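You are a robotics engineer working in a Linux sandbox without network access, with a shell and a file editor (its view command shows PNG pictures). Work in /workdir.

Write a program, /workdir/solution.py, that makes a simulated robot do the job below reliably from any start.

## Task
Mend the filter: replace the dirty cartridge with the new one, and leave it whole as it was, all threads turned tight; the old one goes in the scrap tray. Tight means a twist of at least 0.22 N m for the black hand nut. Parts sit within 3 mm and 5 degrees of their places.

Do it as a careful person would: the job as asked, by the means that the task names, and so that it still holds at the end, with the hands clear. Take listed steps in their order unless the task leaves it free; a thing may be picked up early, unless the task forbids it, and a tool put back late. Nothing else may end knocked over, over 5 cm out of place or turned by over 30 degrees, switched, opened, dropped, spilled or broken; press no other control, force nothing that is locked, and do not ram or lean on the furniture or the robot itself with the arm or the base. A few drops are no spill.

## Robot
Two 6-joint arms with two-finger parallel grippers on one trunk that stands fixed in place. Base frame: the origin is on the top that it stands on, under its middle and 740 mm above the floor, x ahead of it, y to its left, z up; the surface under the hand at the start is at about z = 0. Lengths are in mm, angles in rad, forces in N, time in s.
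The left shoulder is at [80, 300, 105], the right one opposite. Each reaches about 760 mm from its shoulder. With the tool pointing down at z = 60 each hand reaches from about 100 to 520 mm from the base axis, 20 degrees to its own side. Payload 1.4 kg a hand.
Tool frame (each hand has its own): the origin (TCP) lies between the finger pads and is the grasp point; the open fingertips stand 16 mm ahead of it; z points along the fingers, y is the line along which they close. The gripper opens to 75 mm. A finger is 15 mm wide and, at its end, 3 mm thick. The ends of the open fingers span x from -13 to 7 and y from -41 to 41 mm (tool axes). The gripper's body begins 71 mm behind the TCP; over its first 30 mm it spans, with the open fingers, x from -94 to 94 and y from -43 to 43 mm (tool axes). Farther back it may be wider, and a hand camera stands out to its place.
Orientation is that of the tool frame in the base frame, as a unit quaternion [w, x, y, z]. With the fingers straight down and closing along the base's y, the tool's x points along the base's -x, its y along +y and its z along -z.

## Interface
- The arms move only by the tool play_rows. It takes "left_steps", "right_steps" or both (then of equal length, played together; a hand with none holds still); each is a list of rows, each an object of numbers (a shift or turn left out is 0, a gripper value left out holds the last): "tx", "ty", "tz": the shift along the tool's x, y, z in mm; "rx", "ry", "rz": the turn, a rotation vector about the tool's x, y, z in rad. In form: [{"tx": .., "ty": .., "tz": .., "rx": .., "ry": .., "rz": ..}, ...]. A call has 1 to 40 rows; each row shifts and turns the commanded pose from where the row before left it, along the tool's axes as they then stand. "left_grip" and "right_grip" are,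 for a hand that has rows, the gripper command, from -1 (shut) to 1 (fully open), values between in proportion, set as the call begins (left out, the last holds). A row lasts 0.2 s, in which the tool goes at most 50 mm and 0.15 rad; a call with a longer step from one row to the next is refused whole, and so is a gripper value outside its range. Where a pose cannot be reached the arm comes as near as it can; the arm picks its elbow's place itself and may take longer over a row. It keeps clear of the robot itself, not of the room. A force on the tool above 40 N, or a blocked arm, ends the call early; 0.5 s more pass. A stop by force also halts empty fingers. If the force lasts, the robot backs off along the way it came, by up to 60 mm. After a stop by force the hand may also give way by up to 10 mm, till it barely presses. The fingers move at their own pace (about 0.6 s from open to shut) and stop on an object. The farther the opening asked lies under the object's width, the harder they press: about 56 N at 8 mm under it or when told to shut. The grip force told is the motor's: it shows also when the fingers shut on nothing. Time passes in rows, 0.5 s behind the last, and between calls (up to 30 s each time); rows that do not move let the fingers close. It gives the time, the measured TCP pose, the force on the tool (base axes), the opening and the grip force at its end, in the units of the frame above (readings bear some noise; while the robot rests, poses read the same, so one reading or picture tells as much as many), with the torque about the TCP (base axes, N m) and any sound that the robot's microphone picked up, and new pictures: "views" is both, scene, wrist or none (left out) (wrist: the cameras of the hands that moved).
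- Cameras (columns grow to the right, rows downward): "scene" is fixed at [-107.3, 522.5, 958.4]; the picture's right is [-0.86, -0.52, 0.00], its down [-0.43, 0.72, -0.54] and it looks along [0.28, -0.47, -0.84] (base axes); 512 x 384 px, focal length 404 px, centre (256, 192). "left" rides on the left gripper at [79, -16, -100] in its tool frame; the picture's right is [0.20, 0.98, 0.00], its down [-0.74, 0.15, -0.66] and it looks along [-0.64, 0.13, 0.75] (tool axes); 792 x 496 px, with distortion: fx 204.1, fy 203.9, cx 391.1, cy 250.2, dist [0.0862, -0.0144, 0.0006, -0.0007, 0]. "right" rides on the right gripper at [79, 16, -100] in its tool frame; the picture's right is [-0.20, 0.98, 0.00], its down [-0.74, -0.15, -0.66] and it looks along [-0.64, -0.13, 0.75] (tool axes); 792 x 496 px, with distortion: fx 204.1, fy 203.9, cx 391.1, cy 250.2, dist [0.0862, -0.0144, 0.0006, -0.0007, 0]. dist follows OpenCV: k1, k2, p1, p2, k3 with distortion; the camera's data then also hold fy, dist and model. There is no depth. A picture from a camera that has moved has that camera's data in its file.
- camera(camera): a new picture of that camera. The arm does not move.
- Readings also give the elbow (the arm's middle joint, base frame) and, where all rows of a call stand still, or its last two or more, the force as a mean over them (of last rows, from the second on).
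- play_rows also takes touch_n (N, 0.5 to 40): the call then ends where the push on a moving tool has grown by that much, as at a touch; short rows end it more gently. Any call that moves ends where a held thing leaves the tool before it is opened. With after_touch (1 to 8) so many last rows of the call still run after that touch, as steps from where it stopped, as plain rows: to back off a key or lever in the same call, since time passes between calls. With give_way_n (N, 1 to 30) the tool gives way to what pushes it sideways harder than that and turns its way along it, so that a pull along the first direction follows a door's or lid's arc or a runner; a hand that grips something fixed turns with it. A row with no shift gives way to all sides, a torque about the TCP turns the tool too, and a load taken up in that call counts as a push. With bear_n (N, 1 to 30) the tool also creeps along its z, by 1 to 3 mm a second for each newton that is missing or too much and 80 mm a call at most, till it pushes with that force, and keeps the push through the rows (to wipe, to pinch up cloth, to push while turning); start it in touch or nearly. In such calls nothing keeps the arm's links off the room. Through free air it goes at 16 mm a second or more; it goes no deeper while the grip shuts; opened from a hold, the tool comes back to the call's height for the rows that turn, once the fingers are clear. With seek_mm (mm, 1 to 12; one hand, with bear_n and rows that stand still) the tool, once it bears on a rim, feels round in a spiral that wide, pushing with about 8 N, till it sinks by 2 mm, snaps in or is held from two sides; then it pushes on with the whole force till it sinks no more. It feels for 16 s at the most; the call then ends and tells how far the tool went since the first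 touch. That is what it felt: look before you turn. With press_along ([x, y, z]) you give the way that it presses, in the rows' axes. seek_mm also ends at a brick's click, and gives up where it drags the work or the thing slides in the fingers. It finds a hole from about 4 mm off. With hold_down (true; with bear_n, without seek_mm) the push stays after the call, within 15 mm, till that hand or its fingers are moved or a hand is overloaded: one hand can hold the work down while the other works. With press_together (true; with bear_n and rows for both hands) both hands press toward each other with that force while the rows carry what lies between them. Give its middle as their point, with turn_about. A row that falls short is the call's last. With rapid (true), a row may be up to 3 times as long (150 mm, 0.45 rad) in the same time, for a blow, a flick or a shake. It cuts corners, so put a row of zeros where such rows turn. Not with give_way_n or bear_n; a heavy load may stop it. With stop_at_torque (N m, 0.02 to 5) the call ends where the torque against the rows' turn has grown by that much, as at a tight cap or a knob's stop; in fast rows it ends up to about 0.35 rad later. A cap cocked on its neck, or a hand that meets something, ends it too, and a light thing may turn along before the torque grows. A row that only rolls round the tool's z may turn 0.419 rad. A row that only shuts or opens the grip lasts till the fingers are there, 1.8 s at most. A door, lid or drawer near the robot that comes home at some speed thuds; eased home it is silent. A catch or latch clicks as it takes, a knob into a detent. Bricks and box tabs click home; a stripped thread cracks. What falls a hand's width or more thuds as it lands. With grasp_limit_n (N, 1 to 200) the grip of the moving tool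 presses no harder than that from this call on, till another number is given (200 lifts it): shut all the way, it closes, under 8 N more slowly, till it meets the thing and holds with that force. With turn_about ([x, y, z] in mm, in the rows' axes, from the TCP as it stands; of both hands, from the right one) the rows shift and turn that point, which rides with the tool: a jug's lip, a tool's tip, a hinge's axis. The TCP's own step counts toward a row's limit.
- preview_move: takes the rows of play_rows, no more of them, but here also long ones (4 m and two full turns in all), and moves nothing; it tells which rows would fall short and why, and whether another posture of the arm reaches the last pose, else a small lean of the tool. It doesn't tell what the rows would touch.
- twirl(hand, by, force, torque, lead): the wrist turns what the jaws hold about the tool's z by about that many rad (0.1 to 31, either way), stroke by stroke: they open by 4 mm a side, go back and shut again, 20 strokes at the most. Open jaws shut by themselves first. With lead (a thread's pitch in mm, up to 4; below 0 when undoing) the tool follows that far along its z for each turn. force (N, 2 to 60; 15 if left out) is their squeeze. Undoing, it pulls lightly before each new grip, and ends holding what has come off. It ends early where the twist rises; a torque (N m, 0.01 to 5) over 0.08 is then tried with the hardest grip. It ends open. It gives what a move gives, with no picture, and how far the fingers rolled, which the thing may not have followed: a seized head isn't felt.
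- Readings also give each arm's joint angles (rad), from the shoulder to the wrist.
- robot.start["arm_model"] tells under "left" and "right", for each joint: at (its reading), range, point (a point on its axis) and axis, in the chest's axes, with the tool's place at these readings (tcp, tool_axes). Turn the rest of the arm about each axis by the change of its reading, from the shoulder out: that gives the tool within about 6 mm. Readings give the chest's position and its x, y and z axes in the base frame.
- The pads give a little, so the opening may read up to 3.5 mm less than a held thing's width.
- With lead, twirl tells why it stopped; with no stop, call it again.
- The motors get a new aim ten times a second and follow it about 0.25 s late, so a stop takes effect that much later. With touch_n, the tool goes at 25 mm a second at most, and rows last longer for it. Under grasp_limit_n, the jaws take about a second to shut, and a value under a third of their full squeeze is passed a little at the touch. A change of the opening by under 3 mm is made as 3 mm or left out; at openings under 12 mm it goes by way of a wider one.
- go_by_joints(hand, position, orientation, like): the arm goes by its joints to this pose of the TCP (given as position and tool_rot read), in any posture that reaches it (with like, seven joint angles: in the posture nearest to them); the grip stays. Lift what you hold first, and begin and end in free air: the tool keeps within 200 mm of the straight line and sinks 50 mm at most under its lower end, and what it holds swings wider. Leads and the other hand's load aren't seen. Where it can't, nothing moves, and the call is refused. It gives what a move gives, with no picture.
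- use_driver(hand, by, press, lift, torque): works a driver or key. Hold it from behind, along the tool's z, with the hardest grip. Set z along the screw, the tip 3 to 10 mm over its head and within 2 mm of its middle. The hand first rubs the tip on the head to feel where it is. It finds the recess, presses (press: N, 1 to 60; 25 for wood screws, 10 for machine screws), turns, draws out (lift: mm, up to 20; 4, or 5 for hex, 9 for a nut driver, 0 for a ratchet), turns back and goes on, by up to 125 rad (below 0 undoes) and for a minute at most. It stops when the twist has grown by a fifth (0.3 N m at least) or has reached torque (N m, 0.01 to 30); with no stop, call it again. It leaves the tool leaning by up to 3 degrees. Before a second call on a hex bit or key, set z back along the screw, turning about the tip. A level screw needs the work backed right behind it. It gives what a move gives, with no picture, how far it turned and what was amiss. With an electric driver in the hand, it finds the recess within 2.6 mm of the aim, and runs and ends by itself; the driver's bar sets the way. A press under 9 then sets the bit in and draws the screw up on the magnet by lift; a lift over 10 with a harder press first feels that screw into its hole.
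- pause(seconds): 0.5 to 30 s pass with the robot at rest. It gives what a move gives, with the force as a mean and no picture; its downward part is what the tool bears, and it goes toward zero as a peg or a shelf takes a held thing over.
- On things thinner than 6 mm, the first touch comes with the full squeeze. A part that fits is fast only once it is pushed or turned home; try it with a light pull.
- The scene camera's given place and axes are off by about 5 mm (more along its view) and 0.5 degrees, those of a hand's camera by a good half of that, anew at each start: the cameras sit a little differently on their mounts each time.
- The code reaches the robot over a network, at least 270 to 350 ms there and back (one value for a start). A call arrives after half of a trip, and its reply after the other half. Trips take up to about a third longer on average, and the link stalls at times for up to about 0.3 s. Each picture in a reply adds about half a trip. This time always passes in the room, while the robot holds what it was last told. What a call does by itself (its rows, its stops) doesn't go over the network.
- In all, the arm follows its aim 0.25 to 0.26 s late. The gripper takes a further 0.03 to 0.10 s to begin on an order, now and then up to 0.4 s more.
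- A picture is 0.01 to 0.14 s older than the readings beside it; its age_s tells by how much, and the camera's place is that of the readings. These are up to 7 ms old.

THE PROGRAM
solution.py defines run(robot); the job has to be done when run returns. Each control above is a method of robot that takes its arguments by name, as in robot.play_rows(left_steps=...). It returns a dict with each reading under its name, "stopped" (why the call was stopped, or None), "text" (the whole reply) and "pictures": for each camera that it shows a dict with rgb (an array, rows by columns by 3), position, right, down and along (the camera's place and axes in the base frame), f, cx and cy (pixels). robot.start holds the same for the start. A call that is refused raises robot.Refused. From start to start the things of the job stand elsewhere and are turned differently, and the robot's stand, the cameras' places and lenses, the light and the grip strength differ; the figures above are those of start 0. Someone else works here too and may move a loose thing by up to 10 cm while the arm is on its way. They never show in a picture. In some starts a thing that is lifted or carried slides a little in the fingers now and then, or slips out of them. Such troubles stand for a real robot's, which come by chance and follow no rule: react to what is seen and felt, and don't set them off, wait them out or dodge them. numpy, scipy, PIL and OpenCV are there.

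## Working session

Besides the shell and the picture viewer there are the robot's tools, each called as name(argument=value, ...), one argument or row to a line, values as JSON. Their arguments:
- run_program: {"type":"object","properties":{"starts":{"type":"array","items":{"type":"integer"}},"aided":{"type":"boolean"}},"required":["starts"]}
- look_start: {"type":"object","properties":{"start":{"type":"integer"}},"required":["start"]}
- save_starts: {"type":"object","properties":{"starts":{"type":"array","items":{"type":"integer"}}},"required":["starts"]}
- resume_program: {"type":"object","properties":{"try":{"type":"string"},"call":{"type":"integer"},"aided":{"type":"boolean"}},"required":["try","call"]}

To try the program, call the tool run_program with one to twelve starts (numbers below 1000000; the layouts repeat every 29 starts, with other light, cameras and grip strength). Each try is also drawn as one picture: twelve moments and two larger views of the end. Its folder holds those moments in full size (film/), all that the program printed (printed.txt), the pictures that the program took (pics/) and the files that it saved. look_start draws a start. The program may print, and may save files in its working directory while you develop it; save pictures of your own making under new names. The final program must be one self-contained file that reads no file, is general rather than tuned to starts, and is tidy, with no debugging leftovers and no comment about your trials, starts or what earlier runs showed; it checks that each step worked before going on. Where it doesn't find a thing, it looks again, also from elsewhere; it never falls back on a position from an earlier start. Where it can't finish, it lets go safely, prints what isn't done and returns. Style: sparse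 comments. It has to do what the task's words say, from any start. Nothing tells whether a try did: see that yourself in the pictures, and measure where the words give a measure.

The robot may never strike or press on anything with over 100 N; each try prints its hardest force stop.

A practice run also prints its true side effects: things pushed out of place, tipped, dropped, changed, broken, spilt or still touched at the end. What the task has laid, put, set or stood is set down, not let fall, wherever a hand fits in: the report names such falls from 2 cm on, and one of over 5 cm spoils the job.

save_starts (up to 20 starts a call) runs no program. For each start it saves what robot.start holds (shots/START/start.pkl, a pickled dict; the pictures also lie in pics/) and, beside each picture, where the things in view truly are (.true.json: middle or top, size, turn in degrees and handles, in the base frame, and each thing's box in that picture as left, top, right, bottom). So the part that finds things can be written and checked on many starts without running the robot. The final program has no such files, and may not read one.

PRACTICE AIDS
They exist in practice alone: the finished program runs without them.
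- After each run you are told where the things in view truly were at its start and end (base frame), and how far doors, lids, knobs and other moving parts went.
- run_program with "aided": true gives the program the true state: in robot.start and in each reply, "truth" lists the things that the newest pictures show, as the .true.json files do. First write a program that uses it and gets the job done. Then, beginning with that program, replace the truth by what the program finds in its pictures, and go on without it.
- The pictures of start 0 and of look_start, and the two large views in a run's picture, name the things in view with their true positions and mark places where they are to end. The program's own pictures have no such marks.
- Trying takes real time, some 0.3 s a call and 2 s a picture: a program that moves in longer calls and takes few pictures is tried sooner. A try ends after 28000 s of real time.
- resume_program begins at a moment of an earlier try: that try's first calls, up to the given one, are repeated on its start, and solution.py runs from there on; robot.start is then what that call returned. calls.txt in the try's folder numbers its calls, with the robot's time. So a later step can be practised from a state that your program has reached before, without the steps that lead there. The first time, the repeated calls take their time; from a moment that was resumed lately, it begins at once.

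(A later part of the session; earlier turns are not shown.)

View /tmp/z.png

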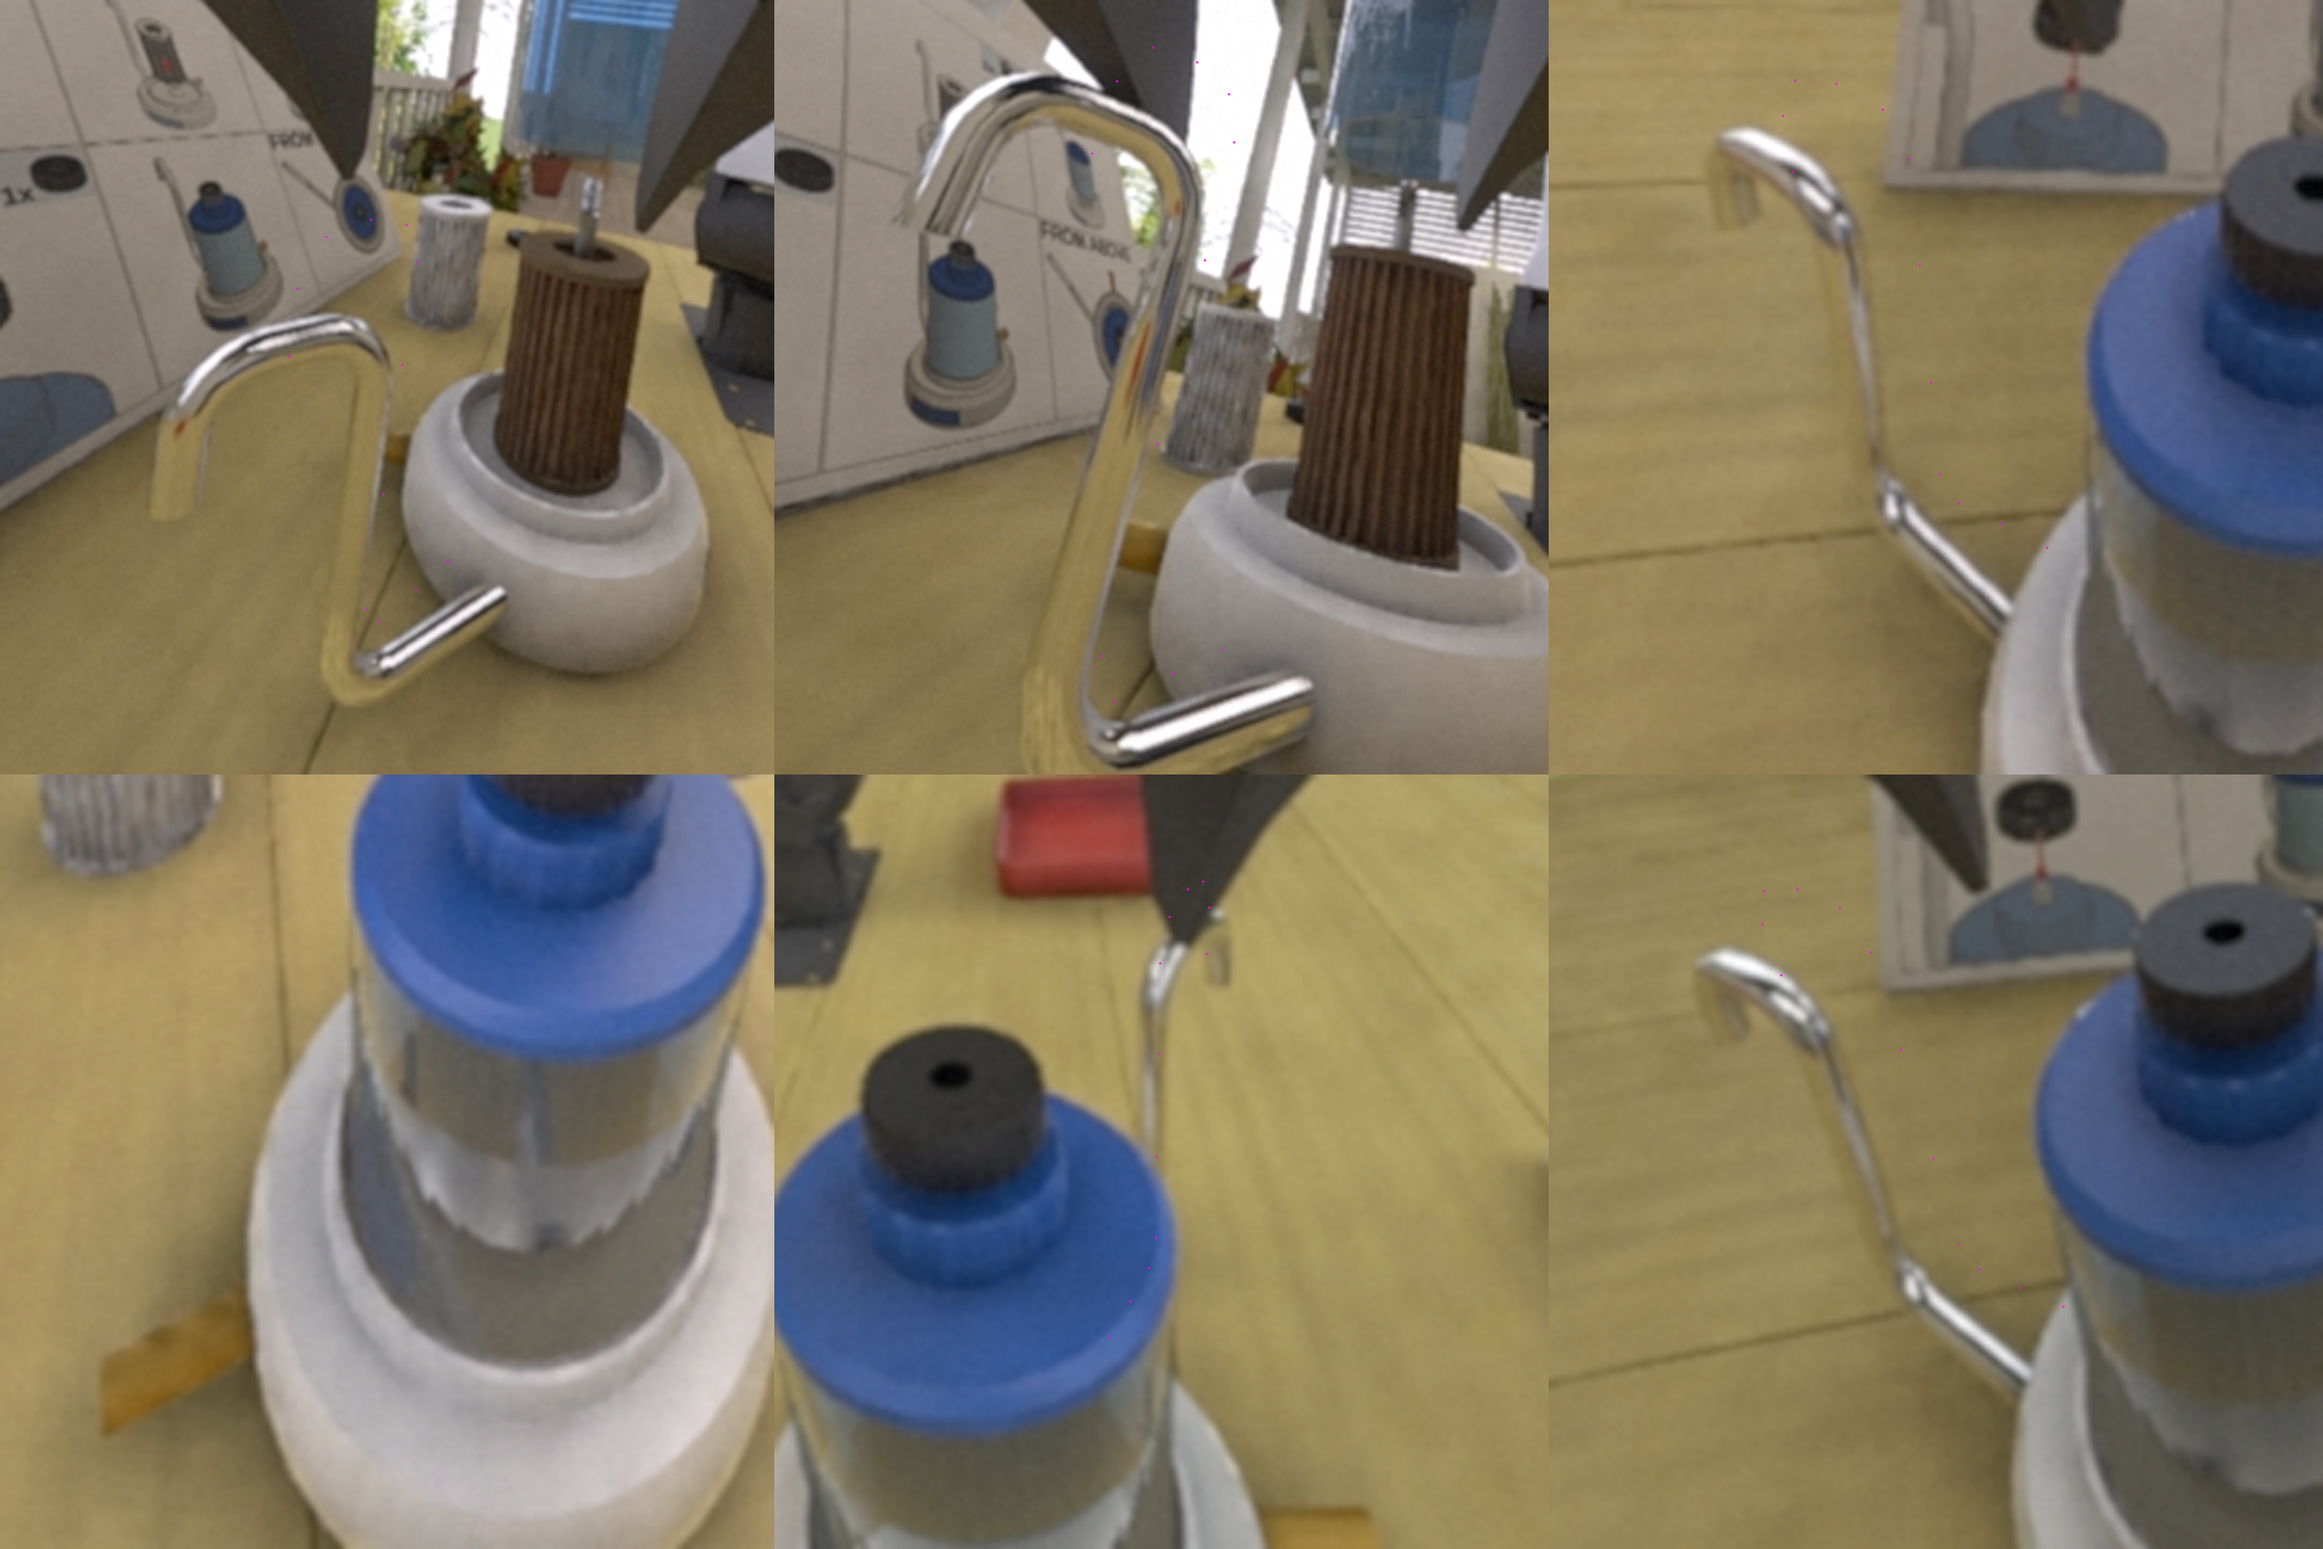

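```bash
cd /workdir; ls dev; wc -l dev/*.py; cat dev/core.py
```

```text
__pycache__
core.py
dbg.py
errm.py
errm2.py
errm3.py
errm4.py
errm5.py
ex1.py
ex2.py
ex3.py
ex4.py
ex5.py
ex6.py
ex7.py
fing.py
fing2.py
geo.py
harness.py
kin.py
lib.py
off.py
pv.py
t1.py
t2.py
t3.py
t4.py
t5.py
t6.py
t7.py
trk.py
viz.py
  526 dev/core.py
   23 dev/dbg.py
   55 dev/errm.py
   13 dev/errm2.py
   29 dev/errm3.py
   14 dev/errm4.py
   21 dev/errm5.py
   53 dev/ex1.py
   42 dev/ex2.py
   31 dev/ex3.py
   56 dev/ex4.py
   32 dev/ex5.py
   45 dev/ex6.py
   28 dev/ex7.py
   51 dev/fing.py
   51 dev/fing2.py
   95 dev/geo.py
   44 dev/harness.py
   33 dev/kin.py
   41 dev/lib.py
   19 dev/off.py
   16 dev/pv.py
   21 dev/t1.py
   18 dev/t2.py
   15 dev/t3.py
   14 dev/t4.py
   23 dev/t5.py
   13 dev/t6.py
    8 dev/t7.py
   54 dev/trk.py
   30 dev/viz.py
 1514 total
import cv2
import numpy as np
from scipy.linalg import block_diag
from scipy.ndimage import map_coordinates
from scipy.spatial.transform import Rotation

SIDES = ("left", "right")
UP = np.array([0.0, 0.0, 1.0])
inv = np.linalg.inv
norm = np.linalg.norm
rad = np.radians


class Trouble(Exception):
    pass


# ---------------------------------------------------------------- geometry

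def frame(shift=(0, 0, 0), turn=(0, 0, 0)):
    pose = np.eye(4)
    pose[:3, :3] = cv2.Rodrigues(np.array(turn, float))[0]
    pose[:3, 3] = shift
    return pose


def turn_of(pose):
    return Rotation.from_matrix(pose[:3, :3]).as_rotvec()


def step(start, goal):
    """Shift and turn from start to goal, in the axes of start."""
    between = inv(start) @ goal
    return np.r_[between[:3, 3], turn_of(between)]


def apply(pose, points):
    return np.asarray(points, float) @ pose[:3, :3].T + pose[:3, 3]


def spin(point, angle):
    """A turn about the vertical through point."""
    return frame(point, UP * angle) @ frame(-np.asarray(point, float))


def raised(pose, height):
    return frame(UP * height) @ pose


def aim(point, heading, tilt):
    """Tool pose with the fingers down, leaning toward heading."""
    return frame(point, UP * heading) @ frame(turn=(0, np.pi - tilt, 0))


def wrap(angle):
    return (angle + np.pi) % (2 * np.pi) - np.pi


def ring(radius, height, count=24):
    a = np.linspace(0, 2 * np.pi, count, endpoint=False)
    return np.c_[radius * np.cos(a), radius * np.sin(a), np.full(count, height)]


def outline(profile, eye, spacing):
    """Points, outward normals and tangents on the silhouette of a convex turned solid."""
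    corners = np.array([(0, profile[0][1]), *profile, (0, profile[-1][1])], float)
    sides = np.diff(corners, axis=0)
    lengths = norm(sides, axis=1)
    sides /= lengths[:, None]
    faces = np.c_[sides[:, 1], -sides[:, 0]]
    away, toward = max(np.hypot(*eye[:2]), 1e-6), np.arctan2(eye[1], eye[0])
    rows = []
    for j in range(1, len(corners) - 1):
        r, z = corners[j]
        a = np.linspace(0, 2 * np.pi, max(16, int(2 * np.pi * r / spacing)), endpoint=False)
        seen = [f[0] * (away * np.cos(a - toward) - r) + f[1] * (eye[2] - z) > 0 for f in faces[j - 1:j + 1]]
        rows += [(b, r, z, *(faces[j - 1] + faces[j]), 0, 0, 1) for b in a[seen[0] != seen[1]]]
        if j < len(corners) - 2:
            k = (r - faces[j, 1] * (eye[2] - z) / faces[j, 0]) / away
            if abs(k) < 1:
                rows += [(toward + s * np.arccos(k), *(corners[j] + sides[j] * t), *faces[j], *sides[j], 0)
                         for s in (-1, 1) for t in np.arange(spacing / 2, lengths[j] - 1, spacing)]
    a, r, z, nr, nz, tr, tz, ta = np.array(rows).reshape(-1, 8).T
    c, s = np.cos(a), np.sin(a)
    return np.c_[r * c, r * s, z], np.c_[nr * c, nr * s, nz], np.c_[tr * c - ta * s, tr * s + ta * c, tz]


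def crosses(points, ways, profile, margin):
    """Which of the rays from points along ways pass through a turned solid."""
    r, z = np.array(profile, float).T
    ways = ways / norm(ways, axis=1)[:, None]
    path = points[:, None] + ways[:, None] * np.r_[1:30:1.5, 30:260:4][:, None]
    radius = np.interp(path[..., 2], np.r_[z[0] - margin, z, z[-1] + margin], np.r_[r[0], r, r[-1]] + margin, -1, -1)
    return (np.hypot(path[..., 0], path[..., 1]) < radius).any(1)


# ---------------------------------------------------------------- the parts, as (radius, height) profiles

class Solid:
    """A convex piece of a part; shade names the colour cue that marks its outline, if any."""

    def __init__(self, profile, shade=None):
        self.profile, self.shade = profile, shade


class Thing:
    """A turned part with its origin under its middle. It stands, is held, or rides on the filter's base."""

    def __init__(self, name, seat, *solids):
        self.name, self.seat, self.own = name, seat, solids
        self.height = max(s.profile[-1][1] for s in solids)
        self.radius = max(r for s in solids for r, _ in s.profile)
        self.pose = None
        self.arm = None
        self.in_hand = None
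        self.riders = []
        self.covered = False

    @property
    def solids(self):
        return [*self.own] + [Solid([(r, z + rider.seat) for r, z in s.profile], None if rider.covered else s.shade)
                              for rider in self.riders for s in rider.own]

    @property
    def place(self):
        return self.pose[:3, 3]


# the rim of a finger as the left hand's camera sees it, fully open
FINGER = np.array([(-40, 37.5, -34), (-6.3, 37.2, 13.1), (6, 37.3, 14), (7.5, 39.4, 12.8), (8.2, 43.7, -14.8), (8.6, 54, -40)])
FINGER_ROOT = np.array([(-55, 37.5, -72), (-55, 66, -72), (10, 66, -72), (10, 37.5, -72)])
OPEN = 75.0
FIXED = (0.5, 0.5, 0.5, 0.003, 0.003)


def finger(points, sign, opening):
    return (points - (0, (OPEN - opening) / 2, 0)) * (1, sign, 1)


# ---------------------------------------------------------------- pictures

class View:
    def __init__(self, picture):
        self.picture = picture
        self.pose = np.eye(4)
        self.pose[:3, :3] = Rotation.from_matrix(np.array([picture[k] for k in ("right", "down", "along")]).T).as_matrix()
        self.pose[:3, 3] = picture["position"]
        self.focal = np.array([picture["f"], picture.get("fy", picture["f"])])
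        self.centre = np.array([picture["cx"], picture["cy"]]) - 0.5
        self.lens = picture.get("dist", np.zeros(5))
        rgb = picture["rgb"].astype(np.float32)
        self.blocked = np.zeros(rgb.shape[:2], np.uint8)
        r, g, b = rgb.transpose(2, 0, 1)
        warm = (r + g) / 2
        wood = (b < 0.72 * warm) & (b > 0.25 * warm) & (g > 0.75 * r) & (g < 1.1 * r) & (warm > 60)
        self.wood = np.median(rgb[wood], axis=0) if wood.sum() > 500 else np.array([175.0, 155.0, 85.0])
        light = self.wood[:2].mean()
        self.shades = {"pale": (b - warm * self.wood[2] / light) / light * 2,
                       "blue": (b - r) / light,
                       "dark": -rgb.max(2) / light,
                       "finger": -warm / light}

    def project(self, points, pose=None):
        local = apply(inv(self.pose if pose is None else pose), points)
        depth = np.maximum(local[..., 2], 0.35 * norm(local, axis=-1))
        x, y = local[..., 0] / depth, local[..., 1] / depth
        k1, k2, p1, p2 = self.lens[:4]
        rr = np.minimum(x * x + y * y, 4.5)
        gain = 1 + k1 * rr + k2 * rr * rr
        pixels = np.stack([x * gain + 2 * p1 * x * y + p2 * (rr + 2 * x * x),
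                           y * gain + p1 * (rr + 2 * y * y) + 2 * p2 * x * y], -1) * self.focal + self.centre
        return np.where((depth > local[..., 2])[..., None], -99.0, pixels)

    def sample(self, image, pixels, order=1):
        return map_coordinates(image, [pixels[..., 1], pixels[..., 0]], order=order, mode="nearest")

    def inside(self, pixels):
        return ((pixels > 3) & (pixels < np.array(self.blocked.shape[::-1]) - 4)).all(-1)

    def shows(self, pixels):
        return self.inside(pixels) & (self.sample(self.blocked, pixels, 0) == 0)

    def across(self, points, outward, along, pose=None):
        """Pixels of outline points and the unit directions out of the outline."""
        pixels = self.project(points, pose)
        run, out = (self.project(points + 0.1 * d, pose) - pixels for d in (along, outward))
        normal = run[:, ::-1] * (1, -1) / (norm(run, axis=1)[:, None] + 1e-12)
        return pixels, normal * np.sign((normal * out).sum(1))[:, None]

    def edges(self, shade, pixels, normal, reach, least=0.05):
        """The strongest fall of a colour cue near each pixel, and whether there is one."""
        steps = np.arange(-reach - 1.5, reach + 1.6, 0.5)
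        line = pixels[:, None] + normal[:, None] * steps[:, None]
        aside = (normal[:, ::-1] * (1, -1))[:, None]
        values = sum(self.sample(self.shades[shade], line + k * aside) for k in (-1, 0, 1)) / 3
        fall, steps = values[:, :-4] - values[:, 4:], steps[2:-2]
        best = np.clip((fall * np.exp(-0.5 * (steps / reach) ** 2)).argmax(1), 1, len(steps) - 2)
        rows = np.arange(len(pixels))
        for _ in range(2):
            best = np.clip(best + np.argmax([fall[rows, best + k] for k in (-1, 0, 1)], 0) - 1, 1, len(steps) - 2)
        before, peak, after = (fall[rows, best + k] for k in (-1, 0, 1))
        shift = steps[best] + 0.25 * (before - after) / np.minimum(before - 2 * peak + after, -1e-9)
        found = (peak > least) & (peak >= before) & (peak >= after)
        return pixels + normal * np.where(found, shift, 0)[:, None], found


# ---------------------------------------------------------------- arms

class Arm:
    JOINTS = [0, 1, 3, 4, 5, 6]

    def __init__(self, start, side):
        model = start["arm_model"][side]
        chest = np.eye(4)
        chest[:3, :3], chest[:3, 3] = np.array(start["chest axes"]).T, start["chest position"]
        self.side = side
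        self.zero, self.limits = np.array(model["at"])[self.JOINTS], np.array(model["range"])[self.JOINTS]
        self.points = apply(chest, np.array(model["point"])[self.JOINTS])
        self.axes = np.array(model["axis"])[self.JOINTS] @ chest[:3, :3].T
        self.axes /= norm(self.axes, axis=1)[:, None]
        self.tool = chest @ frame(model["tcp"], turn_of(np.array(model["tool_axes"]).T))
        self.foot = self.points[0] * (1, 1, 0)
        self.read(start)
        self.ordered = self.reading
        self.mount = inv(self.reading) @ View(start["pictures"][side]).pose
        # six joint offsets, the shift and turn of the camera on its mount, and a shift of the whole arm
        self.errors = np.zeros(15)
        spread = np.diag(np.r_[rad([0.6, 0.6, 0.6, 4.5, 3.0, 3.0]), [2.7] * 3, rad([0.25] * 3), [3.0] * 3])
        spread[12:, :6] = -self.slopes(self.chain(self.joints))[:3] @ spread[:6, :6]
        self.doubt = spread @ spread.T

    def read(self, reply):
        def get(name):
            return np.array(reply[f"{self.side}_{name}"], float)
        self.reading = frame(get("position"), Rotation.from_quat(np.roll(get("tool_rot"), -1)).as_rotvec())
        self.joints = get("joint angles")[self.JOINTS]
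        self.force, self.moment = get("contact_force"), get("moment")
        self.opening = float(get("gripper_width"))

    def chain(self, joints):
        links = [np.eye(4)]
        for point, axis, angle in zip(self.points, self.axes, joints - self.zero):
            links.append(links[-1] @ frame(point, axis * angle) @ frame(-point))
        return links

    def forward(self, joints):
        return self.chain(joints)[-1] @ self.tool

    def slopes(self, links):
        axes = np.array([link[:3, :3] @ axis for link, axis in zip(links, self.axes)])
        levers = (links[-1] @ self.tool)[:3, 3] - [apply(link, point) for link, point in zip(links, self.points)]
        return np.vstack([np.cross(axes, levers).T, 200 * axes.T])

    def solve(self, pose, joints=None):
        """Motor angles that truly bring the tool to pose, and their least room to a limit."""
        if joints is None:
            joints = np.array([self.axes[0, 2] * self.bearing(pose[:3, 3]), 0.1, 1.7, 1.1, np.pi / 2, 0])
        for _ in range(30):
            links = self.chain(joints + self.errors[:6])
            tool = frame(self.errors[12:]) @ links[-1] @ self.tool
            miss = np.r_[pose[:3, 3] - tool[:3, 3], 200 * turn_of(pose[:3, :3] @ tool[:3, :3].T)]
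            if np.abs(miss).max() < 0.01:
                return joints, np.minimum(joints - self.limits[:, 0], self.limits[:, 1] - joints).min()
            slope = self.slopes(links)
            change = np.linalg.solve(slope.T @ slope + 10 * np.eye(6), slope.T @ miss)
            joints = joints + change * min(1, 0.4 / np.abs(change).max())
        return joints, -1.0

    def correct(self, pose, errors=None):
        """Where the tool truly is when the motors put it at pose, in the present posture."""
        errors = self.errors if errors is None else errors
        return frame(errors[12:]) @ self.forward(self.joints + errors[:6]) @ inv(self.forward(self.joints)) @ pose

    @property
    def pose(self):
        return self.correct(self.reading)

    def lens_pose(self, errors):
        return frame(errors[6:9]) @ self.mount @ frame(turn=errors[9:12])

    def bearing(self, point):
        return np.arctan2(point[1] - self.foot[1], point[0] - self.foot[0])

    def distance(self, point):
        return np.hypot(point[0] - self.foot[0], point[1] - self.foot[1])


def cartridge(name):
    return Thing(name, 30, Solid([(28.5, 0), (28.5, 5)], "pale"), Solid([(27.6, 5), (27.6, 85)], "pale"),
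                 Solid([(28.5, 85), (28.5, 90)], "pale"), Solid([(13, 90), (13, 90.01)], "dark"))


class Bot:
    """Moves the arms and looks; every look also refines how far the arms' readings are off."""

    def __init__(self, robot):
        self.robot = robot
        self.arms = [Arm(robot.start, side) for side in SIDES]
        self.left, self.right = self.arms
        self.base = Thing("filter base", 0, Solid([(62, 0), (64.8, 5), (64.8, 20.9), (61.2, 29.1)], "pale"),
                          Solid([(50, 29.1), (48, 37)]), Solid([(4, 37), (4, 152)]))
        self.housing = Thing("housing", 30, Solid([(41.5, 0), (41.5, 92.4)]),
                             Solid([(42, 92.5), (42, 95.4), (38.2, 99.6)], "blue"), Solid([(20.5, 99.6), (20.5, 114)]))
        self.nut = Thing("nut", 144, Solid([(10, 0), (10, 4.9)]), Solid([(17.1, 4.9), (17.1, 17)], "dark"))
        self.new, self.old = cartridge("new cartridge"), cartridge("dirty cartridge")
        self.old.covered = True
        self.base.riders = [self.old, self.housing, self.nut]
        self.things = [self.base, self.housing, self.nut, self.new, self.old]
        # both arms' errors and the place of the filter's base, with their covariance
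        self.state = np.zeros(32)
        self.doubt = block_diag(self.left.doubt, self.right.doubt, 50 ** 2 * np.eye(2))

    def call(self, control, **arguments):
        reply = getattr(self.robot, control)(**arguments)
        for arm in self.arms:
            arm.read(reply)
        for thing in self.things:
            if thing.arm:
                thing.pose = thing.arm.pose @ thing.in_hand
        return reply

    # ------------------------------------------------------------ motion

    def play(self, arm, poses, grip=None, **options):
        """Take the tool through true poses, one row each. Returns why it was stopped, if it was."""
        joints, orders = arm.joints, []
        for pose in poses:
            joints, room = arm.solve(pose, joints)
            if room < -0.02:
                raise Trouble(f"the {arm.side} arm cannot reach {pose[:3, 3].round()}")
            orders.append(arm.forward(joints))
        return self.order(arm, orders, grip, **options)

    def order(self, arm, orders, grip=None, **options):
        if grip is not None:
            options[arm.side + "_grip"] = float(np.clip(2 * grip / OPEN - 1, -1, 1))
        for first in range(0, len(orders), 40):
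            way = [arm.ordered, *orders[first:first + 40]]
            rows = [dict(zip(("tx", "ty", "tz", "rx", "ry", "rz"), map(float, step(a, b)))) for a, b in zip(way, way[1:])]
            arm.ordered = way[-1]
            stopped = self.call("play_rows", **{arm.side + "_steps": rows}, **options)["stopped"]
            if stopped:
                # the order now stands on the rows' line, as far along as the tool got
                line = [a @ frame(*np.split(step(a, b) * t, 2)) for a, b in zip(way, way[1:]) for t in np.linspace(0, 1, 21)]
                arm.ordered = min(line, key=lambda pose: norm(step(pose, arm.reading) * (1, 1, 1, 200, 200, 200)))
                return stopped
        return None

    def path(self, arm, start, goal, pace):
        """Eased steps from start to goal, swinging round the arm's foot."""
        swing = wrap(arm.bearing(goal[:3, 3]) - arm.bearing(start[:3, 3]))
        near = spin(arm.foot, -swing) @ goal
        shift, turn = near[:3, 3] - start[:3, 3], turn_of(inv(start) @ near)
        length = np.hypot(norm(shift), swing * max(arm.distance(p[:3, 3]) for p in (start, goal)))
        count = int(np.ceil(max(length / pace, (norm(turn) + abs(swing)) / min(0.09, pace / 200), 1e-3)))
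        even = np.arange(1, count + 1) / count
        return [spin(arm.foot, swing * t) @ frame(shift * t) @ start @ frame(turn=turn * t)
                for t in even - 0.45 * np.sin(2 * np.pi * even) / (2 * np.pi)]

    def move(self, arm, *goals, pace=28, **options):
        poses, start = [], arm.correct(arm.ordered)
        for goal in goals:
            poses += self.path(arm, start, goal, pace)
            start = goal
        return self.play(arm, poses, **options)

    def settle(self, arm, goal, within=0.8, lean=0.5, tries=4):
        """Nudge the tool past its joints' friction and sag till it rests at goal."""
        for _ in range(tries):
            miss = step(arm.pose, goal)
            if norm(miss[:3]) < within and norm(miss[3:]) < rad(lean):
                break
            ordered = arm.ordered
            self.order(arm, [ordered @ frame(*np.split(0.7 * miss, 2))] * 2)
            arm.ordered = ordered

    def grip(self, arm, opening, **options):
        self.order(arm, [arm.ordered] * 2, opening, **options)
        return arm.opening

    # ------------------------------------------------------------ sight

    def picture(self, arm):
        view = View(self.call("play_rows", **{arm.side + "_steps": [{}]}, views="wrist")["pictures"][arm.side])
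        view.hand = view.pose @ inv(arm.mount)
        lens = arm.lens_pose(arm.errors)
        for sign in (-1, 1):
            pixels = view.project(finger(np.r_[FINGER, FINGER_ROOT], sign, arm.opening), lens)
            cv2.fillConvexPoly(view.blocked, cv2.convexHull(pixels.round().astype(np.int32)), 1)
        view.blocked[335:, 200:585] = 1
        view.blocked = cv2.dilate(view.blocked, np.ones((7, 7)))
        view.pose = arm.correct(view.hand) @ lens
        return view

    def contours(self, view, thing, pose, spacing=3.0, camera=None):
        """(shade, points, outward, along) for each stretch of a thing's outline that should show."""
        camera = view.pose if camera is None else camera
        eye = apply(inv(pose), camera[:3, 3])
        spacing *= max(0.5, norm(eye - UP * thing.height / 2) / view.focal[0])
        solids, found = thing.solids, []
        others = [(inv(other.pose) @ pose, s) for other in self.things
                  if other is not thing and other.pose is not None for s in other.solids]
        for solid in solids:
            if not solid.shade:
                continue
            points, outward, along = outline(solid.profile, eye, spacing)
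            keep = view.shows(view.project(apply(pose, points), camera))
            for link, rival, margin in [(np.eye(4), s, 0) for s in solids if s is not solid] + [(*o, 1.5) for o in others]:
                if keep.any():
                    there = apply(link, points[keep])
                    ways = apply(link, eye) - there
                    lost = crosses(there, ways, rival.profile, margin)
                    if rival.shade == solid.shade:
                        lost |= crosses(there, -ways, rival.profile, margin)
                    keep[keep] = ~lost
            if keep.any():
                found.append((solid.shade, points[keep], outward[keep], along[keep]))
        return found

    def search(self, view, thing, centre, radius, tile=36):
        """Where near centre an upright thing's outline fits the picture best: (score, place)."""
        blurred = {shade: cv2.GaussianBlur(image, (0, 0), 1.2) for shade, image in view.shades.items()}
        fine = np.arange(-tile / 2, tile / 2, 3.0)
        shifts = np.array([(x, y, 0) for x in fine for y in fine])
        count = int(np.ceil(radius / tile - 0.5))
        best = (0.0, np.array(centre, float))
        for i, j in np.ndindex(2 * count + 1, 2 * count + 1):
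            offset = np.array([i - count, j - count, 0]) * tile
            if norm(offset) > radius + tile / 2:
                continue
            middle, votes = centre + offset, []
            for shade, points, outward, along in self.contours(view, thing, frame(middle), 5 if view.focal[0] < 300 else 2.5):
                normal = view.across(points + middle, outward, along)[1]
                pixels = view.project(points + middle + shifts[:, None])
                fall = view.sample(blurred[shade], pixels - 2 * normal) - view.sample(blurred[shade], pixels + 2 * normal)
                votes.append(np.tanh(fall / 0.2) * view.shows(pixels))
            if votes:
                scores = np.hstack(votes).sum(1) / (sum(v.shape[1] for v in votes) + 8)
                best = max(best, (scores.max(), middle + shifts[scores.argmax()]), key=lambda b: b[0])
        return best

    def adjust(self, arm, view, thing, spread, reaches, blob=None):
        """Fit a thing's outline (or the fingers') in a hand's picture. Returns the share of it that matched."""
        own = np.arange(15) + 15 * self.arms.index(arm)
        free = np.r_[own, 30:37]
        prior = np.r_[self.state, np.zeros(5)]
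        weight = inv(block_diag(self.doubt, np.diag(np.square(spread))))

        def poses(x):
            hand = arm.correct(view.hand, x[own])
            if thing is None:
                pose = hand
            elif thing.arm:
                pose = hand @ thing.in_hand @ frame(thing.pivot) @ frame(x[32:35], (*x[35:], 0)) @ frame(-thing.pivot)
            else:
                pose = frame(x[32:35] + ((*x[30:32], 0) if thing is self.base else thing.place * (1, 1, 0)), (*x[35:], 0))
            return hand @ arm.lens_pose(x[own]), pose, hand

        def misses(x):
            camera, pose, _ = poses(x)
            return ((view.project(points, inv(pose) @ camera) - targets) * normals).sum(1)

        x = prior.copy()
        for reach in reaches:
            camera, pose, _ = poses(x)
            parts = []
            for shade, *contour in self.contours(view, thing, pose, camera=camera) if thing else self.finger_contours(arm):
                pixels, normal = view.across(*contour, inv(pose) @ camera)
                if reach:
                    pixels, found = view.edges(shade, pixels, normal, reach)
                else:
                    pixels, found = blob[(normal @ blob.T).argmax(1)], np.full(len(pixels), shade == "blue")
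                parts.append((contour[0][found], pixels[found], normal[found], found))
            if sum(len(part[0]) for part in parts) < 15:
                return 0.0
            points, targets, normals, found = (np.concatenate(column) for column in zip(*parts))
            noise = max(0.3, (reach or 8) / 8) * np.sqrt(max(1, len(points) / 20))
            for _ in range(4):
                miss, slope = misses(x), np.zeros((len(points), 37))
                for k in free:
                    slope[:, k] = (misses(x + 1e-4 * np.eye(37)[k]) - miss) / 1e-4
                trust = 1 / (1 + (miss / max(0.5, (reach or 8) / 4, np.median(np.abs(miss)))) ** 2) / noise ** 2
                certainty = weight + slope.T @ (slope * trust[:, None])
                x = x - np.linalg.solve(certainty, weight @ (x - prior) + slope.T @ (trust * miss))
        miss = misses(x)
        match = (np.abs(miss) < 0.9).sum() / len(found)
        surprise = (x - prior) @ weight @ (x - prior)
        self.debug(view, thing, targets, miss, match, surprise, x[32:], poses(x)[1])
        if match < 0.5 or surprise > 60:
            return 0.0
        view.pose, pose, hand = poses(x)
        self.state, self.doubt = x[:32], inv(certainty)[:32, :32]
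        for k, each in enumerate(self.arms):
            each.errors = self.state[15 * k:15 * k + 15]
        if thing:
            thing.pose = pose
            if thing.arm:
                thing.in_hand = inv(hand) @ pose
        return match

    def suppose_base(self, place, doubt):
        self.base.pose = frame(place * (1, 1, 0))
        self.state[30:] = place[:2]
        self.doubt = block_diag(self.doubt[:30, :30], doubt ** 2 * np.eye(2))

    def lock_on(self, arm, view):
        """First sight of the filter, when the arm may still be centimetres off: start from its blue cap."""
        count, labels, stats, middles = cv2.connectedComponentsWithStats((view.shades["blue"] > 0.22).astype(np.uint8))
        offs = norm(middles - view.project(self.base.place + UP * 125), axis=1)
        for k in sorted((k for k in range(1, count) if stats[k, 4] > 400 and offs[k] < 160), key=lambda k: offs[k]):
            blob = cv2.convexHull(np.argwhere(labels == k)[:, ::-1].astype(np.float32))[:, 0]
            if self.adjust(arm, view, self.base, FIXED, (0, 0, 0, 5, 14, 9, 5, 2.5, 2.5), blob):
                return True
        return False

    def finger_contours(self, arm):
        along = np.diff(FINGER, axis=0)
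        steps = [(j, t) for j, n in enumerate((14, 4, 2, 8, 10)) for t in (np.arange(n) + 0.5) / n]
        points = np.array([FINGER[j] + along[j] * t for j, t in steps])
        outward = np.array([((0, -1, 0), (0, -1, 1), (0, 0, 1), (0, 1, 0.2), (0, 1, 0.2))[j] for j, _ in steps])
        along = np.array([along[j] / norm(along[j]) for j, _ in steps])
        shift = (0, -0.5 if arm is self.left else 0.5, 0)
        return [("finger", finger(points, s, arm.opening) + shift, outward * (1, s, 1), along * (1, s, 1)) for s in (-1, 1)]

    def debug(self, *a):
        pass
```

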